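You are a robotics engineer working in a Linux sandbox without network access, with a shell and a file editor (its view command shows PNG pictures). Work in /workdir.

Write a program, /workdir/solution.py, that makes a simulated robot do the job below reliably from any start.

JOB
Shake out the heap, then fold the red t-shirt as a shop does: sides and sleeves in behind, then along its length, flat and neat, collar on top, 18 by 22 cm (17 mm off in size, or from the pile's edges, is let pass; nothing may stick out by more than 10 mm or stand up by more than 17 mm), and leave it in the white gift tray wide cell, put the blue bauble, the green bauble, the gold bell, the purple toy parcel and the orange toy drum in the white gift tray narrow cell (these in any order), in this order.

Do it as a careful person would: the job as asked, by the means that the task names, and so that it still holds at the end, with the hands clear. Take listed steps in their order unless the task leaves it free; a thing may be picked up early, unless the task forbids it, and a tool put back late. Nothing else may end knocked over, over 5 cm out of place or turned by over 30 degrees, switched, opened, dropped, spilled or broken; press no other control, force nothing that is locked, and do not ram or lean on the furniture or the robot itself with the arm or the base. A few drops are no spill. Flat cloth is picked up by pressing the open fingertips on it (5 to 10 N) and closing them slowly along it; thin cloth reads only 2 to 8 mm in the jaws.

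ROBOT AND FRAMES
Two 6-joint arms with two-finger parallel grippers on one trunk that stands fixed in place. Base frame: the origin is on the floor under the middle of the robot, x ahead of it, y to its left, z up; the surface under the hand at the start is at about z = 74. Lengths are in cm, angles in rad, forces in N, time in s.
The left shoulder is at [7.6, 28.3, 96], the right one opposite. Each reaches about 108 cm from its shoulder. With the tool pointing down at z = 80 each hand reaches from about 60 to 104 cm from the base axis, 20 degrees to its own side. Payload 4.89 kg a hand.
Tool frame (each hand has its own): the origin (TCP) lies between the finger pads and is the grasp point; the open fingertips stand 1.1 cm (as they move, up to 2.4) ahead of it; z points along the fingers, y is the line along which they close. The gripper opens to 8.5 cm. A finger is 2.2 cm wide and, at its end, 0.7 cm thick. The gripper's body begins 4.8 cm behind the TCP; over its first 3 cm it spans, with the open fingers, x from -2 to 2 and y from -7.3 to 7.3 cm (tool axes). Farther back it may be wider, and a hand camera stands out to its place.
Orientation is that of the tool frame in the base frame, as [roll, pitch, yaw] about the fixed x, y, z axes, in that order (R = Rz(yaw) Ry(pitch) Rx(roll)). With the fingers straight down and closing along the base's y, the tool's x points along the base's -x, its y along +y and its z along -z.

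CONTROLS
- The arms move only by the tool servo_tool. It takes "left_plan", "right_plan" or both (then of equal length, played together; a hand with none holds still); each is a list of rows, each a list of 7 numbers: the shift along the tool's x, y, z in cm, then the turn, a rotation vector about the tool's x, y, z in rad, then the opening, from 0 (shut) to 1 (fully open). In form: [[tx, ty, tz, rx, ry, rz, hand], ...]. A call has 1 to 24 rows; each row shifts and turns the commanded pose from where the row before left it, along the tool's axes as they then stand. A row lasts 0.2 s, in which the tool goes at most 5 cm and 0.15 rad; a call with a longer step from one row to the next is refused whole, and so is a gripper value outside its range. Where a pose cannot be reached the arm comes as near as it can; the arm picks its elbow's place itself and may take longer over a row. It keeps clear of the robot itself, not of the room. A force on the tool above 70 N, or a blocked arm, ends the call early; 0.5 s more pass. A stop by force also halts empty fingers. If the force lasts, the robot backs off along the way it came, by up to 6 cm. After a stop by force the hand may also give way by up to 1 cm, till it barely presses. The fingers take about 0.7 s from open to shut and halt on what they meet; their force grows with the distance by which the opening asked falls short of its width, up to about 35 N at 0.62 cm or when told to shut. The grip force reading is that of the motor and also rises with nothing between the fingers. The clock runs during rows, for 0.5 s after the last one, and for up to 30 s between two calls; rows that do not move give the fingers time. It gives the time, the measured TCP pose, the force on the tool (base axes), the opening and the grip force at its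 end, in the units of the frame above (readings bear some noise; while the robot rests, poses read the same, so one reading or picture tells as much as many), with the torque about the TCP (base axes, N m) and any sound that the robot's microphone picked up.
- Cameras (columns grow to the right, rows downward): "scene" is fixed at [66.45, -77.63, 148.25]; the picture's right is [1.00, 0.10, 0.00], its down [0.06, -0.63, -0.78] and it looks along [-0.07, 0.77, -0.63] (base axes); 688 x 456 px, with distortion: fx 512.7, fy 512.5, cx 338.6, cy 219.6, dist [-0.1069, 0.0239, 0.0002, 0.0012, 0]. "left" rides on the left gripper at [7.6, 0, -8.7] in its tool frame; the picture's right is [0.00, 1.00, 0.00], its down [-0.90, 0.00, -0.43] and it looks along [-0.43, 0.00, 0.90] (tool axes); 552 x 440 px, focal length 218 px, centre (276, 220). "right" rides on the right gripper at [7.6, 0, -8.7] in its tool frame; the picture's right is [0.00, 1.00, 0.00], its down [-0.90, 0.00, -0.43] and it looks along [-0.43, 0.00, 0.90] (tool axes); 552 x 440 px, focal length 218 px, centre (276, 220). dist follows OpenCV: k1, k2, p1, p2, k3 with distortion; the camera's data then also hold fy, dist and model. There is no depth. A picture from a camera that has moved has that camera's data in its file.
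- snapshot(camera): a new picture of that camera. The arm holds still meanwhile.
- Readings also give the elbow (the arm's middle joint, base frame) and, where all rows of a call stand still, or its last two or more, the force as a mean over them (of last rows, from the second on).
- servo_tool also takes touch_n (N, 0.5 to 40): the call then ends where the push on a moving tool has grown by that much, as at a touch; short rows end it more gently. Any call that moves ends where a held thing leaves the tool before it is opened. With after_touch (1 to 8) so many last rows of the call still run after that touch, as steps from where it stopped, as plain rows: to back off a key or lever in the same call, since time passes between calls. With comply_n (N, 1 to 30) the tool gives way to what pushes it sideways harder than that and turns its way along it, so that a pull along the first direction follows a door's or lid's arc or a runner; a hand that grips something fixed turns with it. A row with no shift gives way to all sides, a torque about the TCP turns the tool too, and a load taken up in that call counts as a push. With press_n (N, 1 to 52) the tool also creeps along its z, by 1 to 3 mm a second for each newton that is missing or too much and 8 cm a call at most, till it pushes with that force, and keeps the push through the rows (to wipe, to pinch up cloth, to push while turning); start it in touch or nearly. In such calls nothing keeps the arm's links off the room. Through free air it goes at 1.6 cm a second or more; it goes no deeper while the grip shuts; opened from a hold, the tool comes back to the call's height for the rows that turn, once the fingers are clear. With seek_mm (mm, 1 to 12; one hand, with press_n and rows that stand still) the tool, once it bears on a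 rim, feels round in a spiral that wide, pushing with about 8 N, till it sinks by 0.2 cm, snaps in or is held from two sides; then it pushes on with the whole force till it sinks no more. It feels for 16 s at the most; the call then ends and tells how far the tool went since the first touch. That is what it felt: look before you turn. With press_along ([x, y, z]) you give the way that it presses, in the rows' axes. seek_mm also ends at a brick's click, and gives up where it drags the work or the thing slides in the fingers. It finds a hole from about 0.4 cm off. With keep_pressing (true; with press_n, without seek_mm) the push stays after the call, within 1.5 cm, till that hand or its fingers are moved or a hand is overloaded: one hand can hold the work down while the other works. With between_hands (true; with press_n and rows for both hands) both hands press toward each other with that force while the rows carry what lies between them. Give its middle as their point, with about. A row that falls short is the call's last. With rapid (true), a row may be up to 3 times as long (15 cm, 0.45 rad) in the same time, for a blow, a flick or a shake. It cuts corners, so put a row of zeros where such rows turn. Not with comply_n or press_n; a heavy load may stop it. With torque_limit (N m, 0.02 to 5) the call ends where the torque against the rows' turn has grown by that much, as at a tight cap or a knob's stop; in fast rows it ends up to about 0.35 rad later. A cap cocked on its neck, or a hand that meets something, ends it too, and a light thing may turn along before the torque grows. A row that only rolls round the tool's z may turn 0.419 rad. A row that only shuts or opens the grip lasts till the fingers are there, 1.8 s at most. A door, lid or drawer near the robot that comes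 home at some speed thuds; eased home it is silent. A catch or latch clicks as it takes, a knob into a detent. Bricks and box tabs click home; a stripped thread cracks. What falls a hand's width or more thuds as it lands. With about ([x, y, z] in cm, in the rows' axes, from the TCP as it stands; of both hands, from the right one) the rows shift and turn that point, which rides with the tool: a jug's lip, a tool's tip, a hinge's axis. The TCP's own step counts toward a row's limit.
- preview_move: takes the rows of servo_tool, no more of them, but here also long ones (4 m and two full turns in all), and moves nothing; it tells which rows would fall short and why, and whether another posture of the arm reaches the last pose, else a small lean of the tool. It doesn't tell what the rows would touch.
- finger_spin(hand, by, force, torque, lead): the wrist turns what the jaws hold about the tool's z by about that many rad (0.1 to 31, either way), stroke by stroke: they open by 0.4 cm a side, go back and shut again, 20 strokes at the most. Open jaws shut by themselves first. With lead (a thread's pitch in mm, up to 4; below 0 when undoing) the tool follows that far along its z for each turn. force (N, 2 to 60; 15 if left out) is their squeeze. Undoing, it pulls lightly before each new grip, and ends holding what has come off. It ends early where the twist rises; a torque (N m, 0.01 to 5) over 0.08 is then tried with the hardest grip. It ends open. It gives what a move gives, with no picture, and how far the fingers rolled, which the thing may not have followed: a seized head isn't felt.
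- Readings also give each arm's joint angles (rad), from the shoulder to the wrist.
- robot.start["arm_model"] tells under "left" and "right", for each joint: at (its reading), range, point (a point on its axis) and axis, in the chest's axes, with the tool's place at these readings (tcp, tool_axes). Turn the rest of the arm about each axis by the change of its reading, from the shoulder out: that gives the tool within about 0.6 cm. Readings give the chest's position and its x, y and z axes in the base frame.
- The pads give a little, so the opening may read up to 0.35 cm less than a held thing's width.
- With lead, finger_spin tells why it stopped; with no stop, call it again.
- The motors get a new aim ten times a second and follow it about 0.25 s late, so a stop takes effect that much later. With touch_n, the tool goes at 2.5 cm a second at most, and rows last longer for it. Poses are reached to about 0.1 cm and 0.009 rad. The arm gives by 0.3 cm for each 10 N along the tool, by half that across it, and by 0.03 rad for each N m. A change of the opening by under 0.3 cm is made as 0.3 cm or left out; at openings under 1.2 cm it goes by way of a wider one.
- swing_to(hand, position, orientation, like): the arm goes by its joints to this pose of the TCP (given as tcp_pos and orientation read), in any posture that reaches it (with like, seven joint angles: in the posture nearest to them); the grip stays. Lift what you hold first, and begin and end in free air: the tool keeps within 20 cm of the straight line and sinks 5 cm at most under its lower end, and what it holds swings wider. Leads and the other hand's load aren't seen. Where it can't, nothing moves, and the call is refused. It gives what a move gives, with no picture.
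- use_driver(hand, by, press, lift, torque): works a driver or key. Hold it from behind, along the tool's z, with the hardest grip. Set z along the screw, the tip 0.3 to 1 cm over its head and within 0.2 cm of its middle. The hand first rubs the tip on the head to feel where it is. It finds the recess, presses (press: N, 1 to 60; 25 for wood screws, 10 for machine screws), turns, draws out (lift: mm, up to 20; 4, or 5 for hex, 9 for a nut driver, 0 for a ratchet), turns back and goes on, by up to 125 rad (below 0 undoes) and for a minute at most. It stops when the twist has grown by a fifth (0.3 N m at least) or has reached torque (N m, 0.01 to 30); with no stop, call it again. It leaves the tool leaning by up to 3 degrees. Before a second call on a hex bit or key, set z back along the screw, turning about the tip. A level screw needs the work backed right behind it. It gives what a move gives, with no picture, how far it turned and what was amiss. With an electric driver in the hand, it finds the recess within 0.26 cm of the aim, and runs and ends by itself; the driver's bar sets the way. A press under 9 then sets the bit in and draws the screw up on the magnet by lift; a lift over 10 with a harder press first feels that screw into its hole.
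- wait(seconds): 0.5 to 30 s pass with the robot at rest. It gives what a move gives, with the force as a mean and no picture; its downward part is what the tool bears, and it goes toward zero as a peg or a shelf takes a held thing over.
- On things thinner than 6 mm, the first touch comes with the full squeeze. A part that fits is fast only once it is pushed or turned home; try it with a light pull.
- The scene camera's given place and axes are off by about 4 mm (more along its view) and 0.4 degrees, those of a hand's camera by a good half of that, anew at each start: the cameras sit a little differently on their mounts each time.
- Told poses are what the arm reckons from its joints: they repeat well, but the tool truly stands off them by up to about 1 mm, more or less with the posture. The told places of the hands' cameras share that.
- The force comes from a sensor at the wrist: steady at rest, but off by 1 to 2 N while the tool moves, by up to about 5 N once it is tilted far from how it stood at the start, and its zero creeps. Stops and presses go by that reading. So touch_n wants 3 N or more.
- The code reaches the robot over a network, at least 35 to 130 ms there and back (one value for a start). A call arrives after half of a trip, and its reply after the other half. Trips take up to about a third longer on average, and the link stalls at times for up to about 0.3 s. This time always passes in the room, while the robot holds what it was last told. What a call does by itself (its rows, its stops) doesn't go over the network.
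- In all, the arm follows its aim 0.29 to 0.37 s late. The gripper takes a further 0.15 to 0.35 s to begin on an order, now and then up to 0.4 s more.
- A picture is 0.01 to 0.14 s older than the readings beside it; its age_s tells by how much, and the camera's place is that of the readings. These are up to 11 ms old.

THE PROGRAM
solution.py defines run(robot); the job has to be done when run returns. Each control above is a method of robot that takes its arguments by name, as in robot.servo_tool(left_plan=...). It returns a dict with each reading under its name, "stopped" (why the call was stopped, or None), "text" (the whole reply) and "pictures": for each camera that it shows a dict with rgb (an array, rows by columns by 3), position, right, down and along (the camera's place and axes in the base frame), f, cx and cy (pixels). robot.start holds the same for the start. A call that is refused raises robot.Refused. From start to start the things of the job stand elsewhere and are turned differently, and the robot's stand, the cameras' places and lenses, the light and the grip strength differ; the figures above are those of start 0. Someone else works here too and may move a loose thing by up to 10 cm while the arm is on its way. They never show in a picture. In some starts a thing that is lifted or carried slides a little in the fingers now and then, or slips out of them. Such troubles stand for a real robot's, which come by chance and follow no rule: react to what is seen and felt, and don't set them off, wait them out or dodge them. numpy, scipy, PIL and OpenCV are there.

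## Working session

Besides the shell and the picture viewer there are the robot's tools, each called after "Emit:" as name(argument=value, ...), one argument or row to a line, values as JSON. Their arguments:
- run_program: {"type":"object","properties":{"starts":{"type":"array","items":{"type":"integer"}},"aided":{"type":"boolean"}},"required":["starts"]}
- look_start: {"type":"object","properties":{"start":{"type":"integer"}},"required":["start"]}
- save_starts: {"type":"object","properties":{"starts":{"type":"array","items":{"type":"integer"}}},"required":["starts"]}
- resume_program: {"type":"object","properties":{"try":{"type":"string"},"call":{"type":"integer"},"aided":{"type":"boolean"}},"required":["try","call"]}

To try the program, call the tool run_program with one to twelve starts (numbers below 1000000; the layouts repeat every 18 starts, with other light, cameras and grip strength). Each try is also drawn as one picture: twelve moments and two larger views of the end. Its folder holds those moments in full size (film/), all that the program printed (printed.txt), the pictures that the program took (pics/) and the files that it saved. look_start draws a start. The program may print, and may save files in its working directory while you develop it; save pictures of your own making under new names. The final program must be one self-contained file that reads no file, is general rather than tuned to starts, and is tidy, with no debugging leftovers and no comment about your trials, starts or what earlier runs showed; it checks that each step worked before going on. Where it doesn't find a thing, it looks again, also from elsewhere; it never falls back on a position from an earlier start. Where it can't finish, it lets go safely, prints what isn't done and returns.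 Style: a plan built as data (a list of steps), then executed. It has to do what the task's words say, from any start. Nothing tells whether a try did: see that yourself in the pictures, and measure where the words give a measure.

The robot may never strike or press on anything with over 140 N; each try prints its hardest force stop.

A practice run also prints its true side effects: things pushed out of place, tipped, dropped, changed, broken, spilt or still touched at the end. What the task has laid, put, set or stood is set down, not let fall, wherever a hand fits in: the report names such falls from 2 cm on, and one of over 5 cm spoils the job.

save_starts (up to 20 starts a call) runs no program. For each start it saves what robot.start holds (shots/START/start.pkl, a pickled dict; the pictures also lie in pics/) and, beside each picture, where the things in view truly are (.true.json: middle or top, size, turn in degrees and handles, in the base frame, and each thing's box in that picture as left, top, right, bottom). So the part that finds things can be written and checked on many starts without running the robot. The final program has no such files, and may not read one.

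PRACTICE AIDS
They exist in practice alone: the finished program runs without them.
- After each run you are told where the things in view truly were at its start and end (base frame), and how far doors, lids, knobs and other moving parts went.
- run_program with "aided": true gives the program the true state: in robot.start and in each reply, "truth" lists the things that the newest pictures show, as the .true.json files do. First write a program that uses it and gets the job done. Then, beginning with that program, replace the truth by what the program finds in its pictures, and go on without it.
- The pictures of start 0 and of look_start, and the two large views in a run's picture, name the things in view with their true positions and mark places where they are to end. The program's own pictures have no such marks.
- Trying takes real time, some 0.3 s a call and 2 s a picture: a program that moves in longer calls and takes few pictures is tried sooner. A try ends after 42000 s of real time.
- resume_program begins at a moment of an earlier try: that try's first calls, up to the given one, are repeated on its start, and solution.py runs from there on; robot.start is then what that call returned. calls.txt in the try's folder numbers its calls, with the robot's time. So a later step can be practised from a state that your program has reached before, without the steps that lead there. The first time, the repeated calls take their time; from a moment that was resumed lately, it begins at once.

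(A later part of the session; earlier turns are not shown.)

```bash
cd /workdir && ls && ls dev src && wc -l src/* && cat src/a_arms.py
```

```text
dev
pics
runs
shots
solution.py
src
start0
dev:
T.py
base.py
build.sh
cols.py
common.py
e1.py
e10.py
e11.py
e12.py
e13.py
e14.py
e2.py
e3.py
e4.py
e5.py
e6.py
e7.py
e8.py
e9.py
fake.py
height.py
last.sh
lg.sh
mont.py
ov.py
pile.py
see5.py
spans.py
src_018
tools.py
tvis.py
tvis2.py
tvis3.py
which.py

src:
a_arms.py
b_see.py
c_cloth.py
d_trinkets.py
dbg.py
p_full.py
p_trink.py
x_hang.py
x_prev.py
z_main.py
  216 src/a_arms.py
  383 src/b_see.py
  399 src/c_cloth.py
  177 src/d_trinkets.py
   13 src/dbg.py
    3 src/p_full.py
   21 src/p_trink.py
   44 src/x_hang.py
   28 src/x_prev.py
   53 src/z_main.py
 1337 total
"""Spread and fold the red t-shirt, lay it in the gift tray's wide cell, and fill the narrow cell.

Lengths are in cm, angles in rad, forces in N; places are in the base frame.
"""
from collections import Counter, namedtuple
from contextlib import suppress

import cv2
import numpy as np
from scipy import ndimage, optimize
from scipy.spatial.transform import Rotation
import time  #D
T0 = time.time()  #D
def log(*a):  #D
    with open("log.txt", "a") as f:  #D
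        print(*[np.round(v, 2).tolist() if isinstance(v, (np.ndarray, float, np.floating)) else v for v in a], file=f)  #D

HANDS = ("left", "right")
TABLE = 74.0
JAW = 8.5                   # widest opening
FINGERTIP = 2.4             # how far the shut fingertips stand ahead of the TCP
EMPTY = 0.08                # shut jaws that read less than this hold nothing
ARM_BASE = {"left": np.array([6.0, 42.0, 96.0]), "right": np.array([6.0, -42.0, 96.0])}
ARM_SPAN = 80.0             # usable length of upper arm plus forearm
AHEAD, LEFT = np.array([1.0, 0.0]), np.array([0.0, 1.0])


class Trouble(Exception):
    """A step did not work; the message says what was seen or felt."""


class Untidy(Trouble):
    """A step was carried out, but its result is not as neat as it should be."""


# ------------------------------------------------------------------ geometry

def unit(v):
    return np.asarray(v, float) / max(np.linalg.norm(v), 1e-9)


def normal(v):
    return np.array([-v[1], v[0]])


def heading(angle):
    return np.array([np.cos(angle), np.sin(angle)])


def bearing(v):
    return float(np.arctan2(v[1], v[0]))


def turn(vector):
    return Rotation.from_rotvec(vector).as_matrix()


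def fingers_down(yaw=0.0, pitch=0.0):
    """Tool orientation. At yaw 0 the jaws close along y and the camera is on the robot's side;
    a positive pitch swings the fingertips away from the camera."""
    return turn([0, 0, yaw]) @ np.diag([-1.0, 1.0, -1.0]) @ turn([0, -pitch, 0])


def fingertip(axes):
    """From the TCP to the lowest edge of the fingertips."""
    return FINGERTIP * axes[..., 2] - 1.1 * np.clip(axes[..., 2, :1] / 0.3, -1, 1) * axes[..., 0]


def tcp_over(spot, height, axes):
    """The TCP that brings the fingertips `height` above `spot` on the table."""
    return np.array([spot[0], spot[1], TABLE + height]) - fingertip(axes)


def strain(hand, spot, height, choices):
    """For each orientation: by how much it would overstretch the arm, cramp it, or dip the hand's body."""
    fingers = choices[..., 2]
    wrist = tcp_over(spot, height, choices) - 24.2 * fingers
    distance = {h: np.linalg.norm((wrist - ARM_BASE[h])[:, :2], axis=1) for h in HANDS}
    wrist = wrist - ARM_BASE[hand]
    offset = np.sign(ARM_BASE[hand][1]) * np.arcsin(np.minimum(1, 13.4 / distance[hand]))
    plane = np.arctan2(wrist[:, 1], wrist[:, 0]) + offset
    out = np.stack([np.cos(plane), np.sin(plane), 0 * plane], 1)
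    back = np.cross(fingers, np.cross((0, 0, 1), out))
    joint = wrist - 10.0 * back / np.maximum(np.linalg.norm(back, axis=1, keepdims=True), 1e-6)
    faults = [np.hypot((joint * out).sum(1), joint[:, 2]) - ARM_SPAN,
              30 * (np.arccos(-fingers[:, 2].clip(-1, 1)) - min(1.3, 0.62 + 0.07 * height)),
              *((32 if h == hand else 38) - distance[h] for h in HANDS)]
    return np.maximum(faults, 0).sum(0)


LEANS = np.mgrid[-43:44, -43:44].reshape(2, -1).T * 0.03
LEAN_TURNS = turn(LEANS @ np.array([[0, -1, 0], [1, 0, 0]]))


def within_reach(hand, spot, height, axes, hinge=(0, 0)):
    """The pose over `spot`, leaning no more than the arm needs (about `hinge` if that will do)."""
    choices = LEAN_TURNS @ axes
    best = choices[np.argmin(strain(hand, spot, height, choices) + (LEANS ** 2).sum(1) + 2 * (LEANS @ hinge) ** 2)]
    return tcp_over(spot, height, best), best


def square_on(hand, spot, yaw, pitch):
    """The yaw and pitch nearest to these with which the arm can set both fingertips down on `spot`."""
    changes = np.mgrid[-10:11, -16:17].reshape(2, -1).T * 0.05
    choices = np.array([fingers_down(*angles) for angles in changes + (yaw, pitch)])
    return changes[np.argmin(strain(hand, spot, 3.0, choices) + changes ** 2 @ (2, 1))] + (yaw, pitch)


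# ------------------------------------------------------------------ the arms

class Arms:
    """Moves the hands along waypoints (tcp, axes, opening); what is left out or None stays as it is."""

    def __init__(self, robot):
        self.robot = robot
        self.reading = robot.start
        self.asked = {h: min(JAW, self.opening(h)) for h in HANDS}
        self.holding = set()

    def tcp(self, hand):
        return np.array(self.reading[hand + "_tcp_pos"], float)

    def axes(self, hand):
        return Rotation.from_euler("xyz", self.reading[hand + "_orientation"]).as_matrix()

    def spot(self, hand):
        return (self.tcp(hand) + fingertip(self.axes(hand)))[:2]

    def height(self, hand):
        return (self.tcp(hand) + fingertip(self.axes(hand)))[2] - TABLE

    def opening(self, hand):
        return self.reading[hand + "_opening"]

    def picture(self, camera):
        return self.robot.snapshot(camera=camera)["pictures"][camera]

    def say(self, tag):  #D
        r = self.reading  #D
        log("  ", tag, "t=%.0f/%.0f" % (r["clock"], time.time() - T0), *["%s%s F%s o=%.2f g=%.0f" % (h[0], np.round(r[h + "_tcp_pos"], 1).tolist(), np.round(r[h + "_contact_force"]).astype(int).tolist(), r[h + "_opening"], r[h + "_grip_force"]) for h in HANDS])  #D
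    def truth(self, name="red t-shirt"):  #D
        for t in self.robot.snapshot(camera="scene").get("truth", []) or []:  #D
            if t["name"] == name:  #D
                log("     TRUE", t["own_corners"], "neck", t["neck"], "top", t["top_z"], "open", t["lies_open"])  #D

    @staticmethod
    def plans(rows):
        return {h + "_plan": [[*map(float, row[:6]), float(np.clip(row[6] / JAW, 0, 1))] for row in rows[h]]
                for h in rows}

    def send(self, rows, **options):
        """One call of the servo; raises Trouble when something held is lost."""
        try:
            self.reading = self.robot.servo_tool(**self.plans(rows), **options)
        except self.robot.Refused as refusal:
            raise Trouble(f"a move was refused: {refusal}") from None
        self.asked.update({h: rows[h][-1][6] for h in rows})
        if self.reading["stopped"] and "as much as was asked" not in self.reading["stopped"]: log("   STOP", self.reading["stopped"][:120])  #D
        lost = [h for h in self.holding if self.opening(h) < EMPTY]
        self.holding -= set(lost)
        if lost:
            self.say("lost")  #D
            raise Trouble(f"the {lost[0]} hand lost what it held")

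    def track(self, ways, step, swing):
        """Cuts the hands' waypoints into equally many poses, each one row from the one before."""
        poses = {h: [(self.tcp(h), self.axes(h), self.asked[h])] for h in ways}
        for goals in zip(*ways.values()):
            legs = {}
            for h, goal in zip(ways, goals):
                here = poses[h][-1]
                there = [old if new is None else new for old, new in zip(here, (*goal, None, None))]
                legs[h] = (here, np.asarray(there[0], float) - here[0],
                           Rotation.from_matrix(here[1].T @ there[1]).as_rotvec(), there[2] - here[2])
            count = max(max(np.linalg.norm(shift) / step, np.linalg.norm(twist) / swing, 1)
                        for _, shift, twist, _ in legs.values())
            for share in np.linspace(0, 1, int(np.ceil(count)) + 1)[1:]:
                for h, (here, shift, twist, widen) in legs.items():
                    poses[h].append((here[0] + shift * share, here[1] @ turn(twist * share), here[2] + widen * share))
        return poses

    @staticmethod
    def rows(poses):
        return [[*(a[1].T @ (b[0] - a[0])), *Rotation.from_matrix(a[1].T @ b[1]).as_rotvec(), b[2]]
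                for a, b in zip(poses, poses[1:])]

    def reaches(self, ways):
        """Whether the arms can follow these waypoints; nothing moves."""
        rows = {h: self.rows(poses) for h, poses in self.track(ways, np.inf, np.inf).items()}
        try:
            answer = self.robot.preview_move(**self.plans(rows))["text"]
        except self.robot.Refused:
            log("   PREVIEW refused")  #D
            return False
        if "fall short" in answer: log("   PREVIEW", answer[:260].replace("\n", " | "))  #D
        return "fall short" not in answer

    def move(self, ways, step=4.6, swing=0.135, **options):
        """Runs the waypoints of one or both hands together. With touch_n it tells whether it touched."""
        poses = self.track(ways, step, swing)
        last = len(next(iter(poses.values()))) - 1
        for first in range(0, last, 24):
            end = min(first + 24, last)
            self.send({h: self.rows(poses[h][first:end + 1]) for h in poses}, **options)
            if "touch_n" in options and self.reading["stopped"]:
                return True
            for h in poses:
                miss = np.linalg.norm(self.tcp(h) - poses[h][end][0])
                if miss > 1.5:
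                    self.say("SHORT"); log("     want", *[poses[k][end][0] for k in poses], [l[:200] for l in self.reading["text"].split("\n") if "reach" in l or "block" in l])  #D
                    raise Trouble(f"the {h} hand stopped {miss:.0f} cm short")
        return False

    def set_jaws(self, openings, **options):
        self.holding -= {h for h, width in openings.items() if width > self.opening(h)}
        self.send({h: [[0] * 6 + [width]] for h, width in openings.items()}, **options)
```

```bash
cd /workdir && cat src/c_cloth.py
```

```text
# ------------------------------------------------------------------ the workplace

class Workplace(Arms):
    """The arms at the table: knows where the mat and the tray are, and how to get a view."""

    def __init__(self, robot):
        super().__init__(robot)
        self.mat = self.tray = None

    def raised(self, hand):
        """The hand's pose, lifted clear of the things on the table."""
        return within_reach(hand, self.spot(hand), max(self.height(hand), 9.0), self.axes(hand))

    def go(self, poses):
        """Takes empty hands to these poses, opening them on the way."""
        ways = {h: [self.raised(h), (*pose, JAW)] for h, pose in poses.items()
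                if np.linalg.norm(self.tcp(h) - pose[0]) > 0.5 or not np.allclose(self.axes(h), pose[1], atol=0.03)}
        if ways:
            self.move(ways)

    def rest_pose(self, hand):
        if hand == "left":
            return (*(self.mat.centre + (6, 47)), 104), fingers_down(0, -0.3)
        return (*(self.mat.centre + (-2, -6)), 106), fingers_down()

    def parked(self):
        """A pose of the left hand that leaves the tray to the right one."""
        return (58, self.tray.centre[1] + 42, 112), fingers_down()

    def view_from(self, hand, tcp, axes):
        """Takes a picture from this pose, with the other hand at rest unless it holds something."""
        self.go({h: (tcp, axes) if h == hand else self.rest_pose(h) for h in HANDS if h not in self.holding})
        return self.picture(hand)

    def find_mat(self):
        """Looks over the right half of the table, and again from over the mat if it was not all in view."""
        spots = [np.array(spot, float) for spot in ((62, -30), (55, -10), (55, -50), (55, 10))]
        for _ in range(6):
            spot = spots.pop(0)
            self.go({"right": ((*spot, 122), fingers_down(0, -0.2)),
                     "left": ((58, spot[1] + 50, 112), fingers_down(0, -0.2))})
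            try:
                self.mat = Mat(Chart(self.picture("right"), spot, (45, 60), height=0))
            except Trouble:
                spots.append(spot)
                continue
            log("mat", self.mat.near, self.mat.far, self.mat.right, self.mat.left, self.mat.whole)  #D
            if self.mat.whole or np.linalg.norm(self.mat.centre + (6, 0) - spot) < 4:
                return
            spots.insert(0, self.mat.centre + (6, 0))
        raise Trouble("the green mat was not found")

    def find_tray(self):
        """Looks for the tray to the left of the mat; returns the picture that shows it."""
        tcp, axes = self.rest_pose("left")
        for shift in ((0, 0, 0), (0, 0, 12), (10, 10, 8), (-6, 14, 8), (4, -10, 8)):
            picture = self.view_from("left", np.add(tcp, shift), axes)
            try:
                self.tray = Tray(picture, np.add(tcp, shift)[:2] - (5, 0))
                log("tray", self.tray.pose, self.tray.score, self.tray.shown)  #D
                return picture
            except Trouble:
                continue
        raise Trouble("the gift tray was not found")

    def see_shirt(self):
        """The shirt as it lies on the mat."""
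        middle = np.array([self.mat.near + 24, self.mat.centre[1]])
        for shift in ((7, 0), (10, 12), (4, -12)):
            picture = self.view_from("right", (*(middle + shift), 117), fingers_down(0, -0.22))
            self.truth()  #D
            try:
                return Shirt(Chart(picture, middle, (34, 42)), self.mat)
            except Trouble:
                continue
        raise Trouble("the shirt is not on the mat")

    def see_pile(self):
        """The shirt as it lies in the tray."""
        picture = self.find_tray()
        self.truth()  #D
        return Shirt(Chart(picture, self.tray.wide, (24, 24), height=1.8), self.tray)


# ------------------------------------------------------------------ the shirt

# Where to pinch, the line along which the fingers close, the way to shift if they close empty,
# the turn about the vertical after lifting, and the (spot, height) path that must be in reach afterwards.
Grip = namedtuple("Grip", "spot closing inward twist path", defaults=(0.0, ()))

STRIP_WIDTH = 17.5          # the side folds give a little when the strip is lifted
TOP_SHARE = 0.465           # the strip is picked up this far down from the collar
# A side fold as (inward from the fold line, height): up until the flap hangs, then out so that it trails.
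SHOULDER_PATH = [(3, 5), (8, 11), (14.5, 17.5), (16.5, 17.5), (16.5, 14), (13, 11.5), (10, 9), (5.5, 5.2), (2.5, 3)]
HEM_PATH = [(2, 4), (6, 8), (11, 12.5), (13, 13), (13, 11), (11, 8.5), (10, 6.5), (5.5, 5.2), (2.5, 3)]
# The last fold as (from the cell's middle toward the fold, height): both halves touch down, then trail.
TRAY_PATH = [(-9, 22.5), (-12, 22.2), (-11.5, 20.5), (-8, 17.8), (0, 11.5), (7, 5.5), (8.6, 2.0)]


class Folder:
    """The steps that concern the shirt. Each checks its result and raises Trouble if that is not right."""

    def __init__(self, work):
        self.work = work
        self.grasp = {}             # the hands at work on the cloth, and the orientation each tries to keep
        self.drape = None           # the shirt as it was last laid down
        self.lay = None             # its edges, once it lies flat

    # ---- handling cloth

    @staticmethod
    def stance(hand, grip, pitch):
        """The hand's orientation for the pinch and for carrying, with its camera turned from the other hand."""
        usual = (-0.4 if hand == "left" else 0.4) - grip.twist / 2
        yaw, lean = square_on(hand, grip.spot, usual + (bearing(grip.closing) - usual) % np.pi - np.pi / 2, pitch)
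        return fingers_down(yaw, lean), fingers_down(yaw + grip.twist, pitch)

    def choose(self, options, pitch):
        """The first of the options (hand -> Grip) that the arms can reach, and their stances for it."""
        for grips in options:
            stances = {h: self.stance(h, grip, pitch) for h, grip in grips.items()}
            ways = {h: [self.work.raised(h)] + [(tcp_over(grips[h].spot, height, axes), axes) for height in (8, 0.3)]
                    for h, (axes, _) in stances.items()}
            onward = self.along({h: grip.path for h, grip in grips.items()}, {h: stances[h][1] for h in grips})
            if self.work.reaches({h: ways[h] + onward[h] for h in grips}):
                return grips, stances
        raise Trouble("the cloth is out of reach")

    def pinch(self, options, width=2.5, force=6.0, pitch=0.0):
        """Presses the open fingertips on the cloth and closes them; returns the option that was taken."""
        work = self.work
        grips, stances = self.choose(options, pitch)
        self.grasp.update({h: stances[h][1] for h in grips})
        for attempt in range(3):
            poses = {h: (grip.spot + 0.8 * attempt * grip.inward, stances[h][0])
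                     for h, grip in grips.items() if h not in work.holding}
            work.move({h: [work.raised(h), (tcp_over(spot, 13 if len(grips) == 1 else 8, axes), axes, width), (tcp_over(spot, 5.2, axes),)]
                       for h, (spot, axes) in poses.items()})
            work.move({h: [(tcp_over(spot, -1.2, axes),)] for h, (spot, axes) in poses.items()}, step=0.5, touch_n=4)
            work.set_jaws({h: 0 for h in poses}, press_n=force + attempt)
            work.say("pinch")  #D
            work.holding |= {h for h in poses if work.opening(h) > EMPTY}
            if work.holding >= set(grips):
                return grips
        raise Trouble("the fingers closed without cloth")

    @staticmethod
    def along(paths, grasp):
        """Poses for paths of (spot, height). The hands lean where their reach needs it,
        and apart where one works behind the other, so that the arms pass each other."""
        ways = {h: [] for h in paths}
        for points in zip(*paths.values()):
            hinge = unit(np.subtract(points[0][0], points[-1][0]))
            for h, (spot, height) in zip(paths, points):
                splay = 0.6 * hinge[0] ** 2 * min(1, height / 9) * (-1 if h == "left" else 1)
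                ways[h].append(within_reach(h, spot, height, turn([splay, 0, 0]) @ grasp[h], hinge))
        return ways

    def carry(self, paths, step=4.3):
        """Takes the fingertips along paths of (spot, height)."""
        work = self.work
        points = {h: np.array([[*spot, height] for spot, height in [(work.spot(h), work.height(h)), *path]])
                  for h, path in paths.items()}
        counts = np.ceil(np.max([np.linalg.norm(np.diff(p, axis=0), axis=1) for p in points.values()], 0) / step + 1e-6)
        shares = np.concatenate([leg + np.arange(1, n + 1) / n for leg, n in enumerate(counts)])
        points = {h: np.array([np.interp(shares, np.arange(len(p)), c) for c in p.T]).T for h, p in points.items()}
        work.move(self.along({h: [(row[:2], row[2]) for row in p] for h, p in points.items()}, self.grasp), step=4.9)

    def carry_level(self, path, span, step=4.3):
        """Carries with `span` from the right hand to the left; the path is that of their middle."""
        self.carry({h: [(spot + side * span / 2, height) for spot, height in path] for h, side in zip(HANDS, (1, -1))}, step)

    def span(self):
        return self.work.spot("left") - self.work.spot("right")

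    def shake(self, stroke=7.0):
        work = self.work
        work.send({h: [[*(work.axes(h).T @ (0, 0, way * stroke)), 0, 0, 0, 0] for way in (-1, 1) * 3] + [[0] * 7]
                   for h in work.holding}, rapid=True)

    def tighten(self, most):
        """Moves the hands apart until the cloth between them is taut."""
        work = self.work
        work.move({h: [(work.tcp(h) + (0, side * most / 2, 0),)] for h, side in zip(HANDS, (1, -1))}, step=0.5, touch_n=3.5)
        work.say("taut")  #D

    def release(self, width=2.4):
        if self.grasp:
            self.work.set_jaws({h: width for h in self.grasp})
        self.grasp = {}

    def let_go(self):
        """Lowers onto the mat whatever cloth is still held, and opens the hands."""
        work = self.work
        for _ in range(2):
            if not (work.holding and self.grasp):
                break
            middle, goal = np.mean([work.spot(h) for h in self.grasp], 0), work.mat.centre + (0, 8)
            path = [(goal, 3)] if work.mat.covers(middle, 5.0) else [(middle, 48), (goal, 48), (goal, 3)]
            try:
                self.carry({h: [(spot + work.spot(h) - middle, height) for spot, height in path] for h in self.grasp})
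                break
            except Trouble:
                continue
        self.release(3.0)

    # ---- shaking out and spreading

    def shake_out(self):
        """Hangs the shirt from one tip and shakes it, takes the end that hung lowest too, and lays it down."""
        work, mat = self.work, self.work.mat
        try:
            shirt, lift = work.see_shirt(), 14
        except Trouble:
            shirt, lift = work.see_pile(), 56
            work.go({"left": work.parked()})
        tips = shirt.tips()
        if self.drape:
            tips.sort(key=lambda tip: -tip[1] @ self.drape.trail)
        self.drape = None
        self.pinch(({"right": grip} for grip in self.tip_grips(shirt, tips)), width=3.0)
        lane = mat.near + 18
        self.carry({"right": [(work.spot("right"), lift), ((lane, mat.centre[1] + 8), max(lift, 45)), ((lane, mat.left - 8), 58)]})
        self.shake()
        work.truth()  #D
        self.carry({"right": [((lane, mat.left - 9), 52), ((lane, mat.right + 3), 9)]})
        picture = work.view_from("left", (lane, mat.left - 5, 104), fingers_down(-np.pi / 2, 0.2))
        shirt = Shirt(Chart(picture, (lane, mat.left - 16), (24, 24)), mat)
        tip = shirt.points[np.argmax(np.linalg.norm(shirt.points - work.spot("right"), axis=1))]
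        way = unit(tip - shirt.points[np.linalg.norm(shirt.points - tip, axis=1) < 5].mean(0))
        log("end", tip, way)  #D
        self.pinch(({"left": grip} for grip in self.tip_grips(shirt, [(tip, way), (tip, LEFT)])), width=3.0)
        self.lay_out(-1, hang=31)

    @staticmethod
    def tip_grips(shirt, tips):
        for tip, way in tips:
            try:
                yield Grip(shirt.purchase(tip, way, normal(way), 2.4), normal(way), -way)
            except Trouble:
                continue

    def take_corners(self, kind):
        """Pinches both hem corners or both sleeve tips; returns the side of the hands on which the shirt lies."""
        shirt, options = self.drape.shirt, []
        corners = sorted(self.drape.corners(kind), key=lambda corner: corner[0] @ (0.5, -1))
        for pair in (corners, corners[::-1]):
            along = unit(pair[0][0] - pair[1][0])
            twist = bearing(along[::-1])
            if abs(twist) < 2.2:
                options.append({})
                for hand, (near, way) in zip(HANDS, pair):
                    closing = normal(along if kind == "hem" else way)
                    options[-1][hand] = Grip(shirt.purchase(near, way, closing, 2.5), closing, -way, twist)
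        self.pinch(options)
        return np.sign((self.work.spot("left") - shirt.centre) @ normal(self.span()))

    def lay_out(self, trail, hang):
        """Stretches the shirt between both hands, shakes it, and draws it over the mat so that it trails flat."""
        work, mat = self.work, self.work.mat
        apart = min(np.linalg.norm(self.span()), 48) - 1.5
        middle = np.array([mat.near + (12 if trail < 0 else 26), mat.centre[1]])
        self.carry({h: [(work.spot(h) + 0.08 * (middle - work.spot(h)), 12), (middle + side * apart / 2 * LEFT, 44)]
                    for h, side in zip(HANDS, (1, -1))})
        self.shake()
        self.tighten(54 - apart)
        apart, depth = np.linalg.norm(self.span()) - 0.8, hang + 4
        spare = np.clip((mat.far - mat.near - depth) / 2, -2.5, 3)
        low = np.clip(56 - depth / 2, mat.near + spare, max(mat.near + spare, mat.far - depth - 1))
        end = low + 2 if trail > 0 else low + depth - 3
        start = np.clip(end + trail * (hang + 2), mat.near + 0.5, mat.far - 1.5)
        lane = min(mat.centre[1] + 3, mat.left - 5 - apart / 2)
        self.carry_level([(np.array([x, lane]), height) for x, height in (
            (start, hang + 7), (start, hang + 3), (start - trail, hang + 0.5), (start - 4.5 * trail, hang - 2.3),
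            (end + 3 * trail, 3.8), (end, 1.6))], apart * LEFT)
        work.say("laid")  #D
        self.release(2.6)
        self.drape = drape = Drape(work.see_shirt(), np.array([end - 1.5 * trail, lane]), trail * AHEAD)
        log("drape t=%.0f apart" % work.reading["clock"], apart, "trail", trail, "match", drape.match, drape.fit, "flat", drape.flat, "print", drape.shirt.print_area, [k for k in CORNERS if drape.corners(k)])  #D
        DEBUG(drape)  #D

    def lies_ready(self):
        """Whether the shirt lies flat, straight and face up."""
        drape = self.drape
        if not (drape.flat and drape.match > 0.87 and drape.shirt.star is not None):
            return False
        self.lay = lay = Lay(drape.shirt, drape.place(np.array([0, LENGTH])) - drape.place(np.zeros(2))).straightened()
        log("lay len", lay.length, "collar err", lay.collar_error, "widths", lay.width(0.55), lay.width(0.9), "down", lay.down, "neck off", lay.neck - (lay.side(1, 0.6) + lay.side(-1, 0.6)) / 2, "star v", lay.star - lay.collar)  #D
        return (abs(lay.down[0]) > 0.97 and lay.length > LENGTH - 1.0 and lay.collar_error < 0.45
                and min(lay.width(0.55), lay.width(0.9)) > BODY_WIDTH - 2.8)

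    def spread(self):
        """Takes the shirt by better corners and lays it down again until it lies flat and face up."""
        turned = False
        for _ in range(7):
            drape = self.drape
            if self.lies_ready():
                return
            face_down = not turned and drape.shirt.print_area < 1.5 and not drape.covered(PRINT_FOOT)
            kinds = [kind for kind in (("sleeves", "hem") if face_down else ("hem", "sleeves")) if drape.corners(kind)]
            if drape.match < 0.84 or not kinds:
                raise Trouble("no pair of corners lies free")
            turned = face_down and len(kinds) == 2
            log("round", kinds[0], "turn" * turned)  #D
            side = self.take_corners(kinds[0])
            self.drape = None
            self.lay_out(-side if turned else side, hang=40 if kinds[0] == "hem" else 31)
        raise Trouble("the shirt will not lie flat")

    # ---- folding

    @staticmethod
    def fold_options(ends, out, drag):
        """Ways to share a side fold between the hands; `drag` draws the shirt outward as well."""
        for before in sorted({max(0.0, drag - 4), drag}):
            grips = []
            for spot, path, inward in sorted(ends, key=lambda end: end[0][0]):
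                path = [(0, 2.0), *path, (0, 1.6), (before - drag, 1.0)]
                grips.append(Grip(spot, out, inward, path=[(spot + (before - d) * out, height) for d, height in path]))
            yield dict(zip(HANDS, grips))
            yield dict(zip(HANDS, grips[::-1]))

    def fold_side(self, name):
        """Lifts the shirt along one fold line and lays it back so that the side and sleeve trail under it."""
        work, lay, first = self.work, self.lay, name == "left"
        self.drape = None
        side = np.sign(normal(lay.down)[1]) * (1 if first else -1)
        if first:
            shoulder, hem = np.array([lay.neck, (lay.side(1, 1) + lay.side(-1, 1)) / 2]) + side * STRIP_WIDTH / 2
        else:
            shoulder, hem = (lay.side(-side, share) + side * STRIP_WIDTH for share in (0, 1))
        ends = [(lay.place(shoulder, lay.top(shoulder) + 2.0), SHOULDER_PATH, lay.down),
                (lay.place(hem, lay.bottom(hem) - 2.2), HEM_PATH, -lay.down)]
        drag = max(5.0, min(-16.0, work.mat.left - 8) - ends[0][0][1]) if first else 0.0
        grips = self.pinch(self.fold_options(ends, side * normal(lay.down), drag), width=3.0)
        self.carry({h: [(spot + work.spot(h) - grip.spot, height) for spot, height in grip.path]
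                    for h, grip in grips.items()}, step=3.5)
        self.release()
        self.lay = lay = Lay(work.see_shirt(), lay.down)
        edge, widths = lay.edge(side, 0.09, 0.96), [lay.width(share) for share in (0.1, 0.3, 0.5, 0.7, 0.9)]
        crooked = np.ptp(edge - np.polyval(np.polyfit(range(len(edge)), edge, 1), range(len(edge))))
        off_centre = abs(side * (lay.side(side, 0.3) - lay.neck) - STRIP_WIDTH / 2)
        log("fold t=%.0f" % work.reading["clock"], name, "edge range", np.ptp(edge), crooked, "widths", *widths, "neck to edge", side * (lay.side(side, 0.3) - lay.neck), "len", lay.length, lay.collar_error, "star v", lay.star - lay.collar)  #D
        DEBUG(lay)  #D
        if crooked > 1.5 or off_centre > 1.4 or abs(lay.length - LENGTH - 1) > 2.2:
            raise Untidy("the fold is not straight")
        if not first and np.abs(np.subtract(widths, STRIP_WIDTH)).max() > 1.2:
            raise Untidy(f"the strip is {min(widths):.1f} to {max(widths):.1f} cm wide")

    def fold_into_tray(self):
        """Picks the strip up at half its length and draws it into the wide cell, the hem half underneath."""
        work, lay = self.work, self.lay
        work.find_tray()
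        way, side = np.sign(lay.down[0]), np.sign(normal(lay.down)[1])
        twist = bearing(work.tray.along) - bearing(way * lay.down)
        self.pinch([{h: Grip(lay.place(lay.side(s, 0.5) - s * 4.3, lay.collar + TOP_SHARE * lay.length), lay.down, np.zeros(2), twist)
                     for h, s in zip(HANDS, (side, -side))}], width=7.0, force=8.0, pitch=0.4)
        apart, middle = np.linalg.norm(self.span()) + 0.2, work.spot("right") + self.span() / 2
        self.carry_level([(middle, 14), (middle, 31), (work.tray.wide - 9 * way * work.tray.along, 31)], apart * normal(work.tray.along))
        try:
            moved = Tray(work.picture("left"), work.tray.centre)
            log("tray again", moved.pose, moved.score, moved.shown)  #D
            if np.linalg.norm(moved.wide - work.tray.wide) > 1.2:
                work.tray = moved
        except Trouble:
            print("The cloth hides the tray; going by the look just before.")
        onward, across = way * work.tray.along, normal(work.tray.along)
        self.carry_level([(work.tray.wide + x * onward, height) for x, height in [(-9, 28), *TRAY_PATH]], apart * across, step=3.0)
        work.say("laid")  #D
        self.release()
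        self.pat([work.tray.wide + 9.5 * onward + y * across for y in (-6.5, 0, 6.5)])
        self.check_pile()

    def pat(self, spots):
        """Presses the fold down where it stood up between the fingers."""
        work, axes = self.work, fingers_down()
        work.move({h: [(work.tcp(h) + (0, 0, 8),)] for h in HANDS})
        work.go({"right": work.rest_pose("right")})
        for spot in spots:
            work.move({"left": [(tcp_over(work.spot("left"), 7, work.axes("left")),), (tcp_over(spot, 7, axes), axes, 2.0),
                                (tcp_over(spot, 5, axes),)]})
            work.move({"left": [(tcp_over(spot, 0.3, axes),)]}, step=0.5, touch_n=6)
        work.move({"left": [(tcp_over(work.spot("left"), 9, axes),)]})

    def check_pile(self):
        """Measures the folded shirt in the tray."""
        shirt = self.work.see_pile()
        if shirt.star is None or self.work.tray.holds(1, shirt.points, -0.3).mean() < 0.99:
            raise Trouble("the shirt does not lie face up in the wide cell")
        box = cv2.boxPoints(cv2.minAreaRect(shirt.points.astype(np.float32)))
        lay = Lay(shirt, max(box[1] - box[0], box[2] - box[1], key=np.linalg.norm))
        length, widths = lay.last - lay.first, [lay.width(share) for share in (0.15, 0.3, 0.5, 0.7, 0.85)]
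        width = np.ptp(shirt.points @ normal(lay.down))
        log("pile t=%.0f len" % self.work.reading["clock"], length, "width", width, "widths", *widths, "star u", lay.neck, "axis", lay.down)  #D
        DEBUG(lay)  #D
        if abs(length - 22) > 1.5 or width > 19.6 or min(widths) < 16.0 or abs(lay.neck) > 1.5:
            raise Untidy(f"the pile measures {min(widths):.1f} to {width:.1f} by {length:.1f} cm")
```

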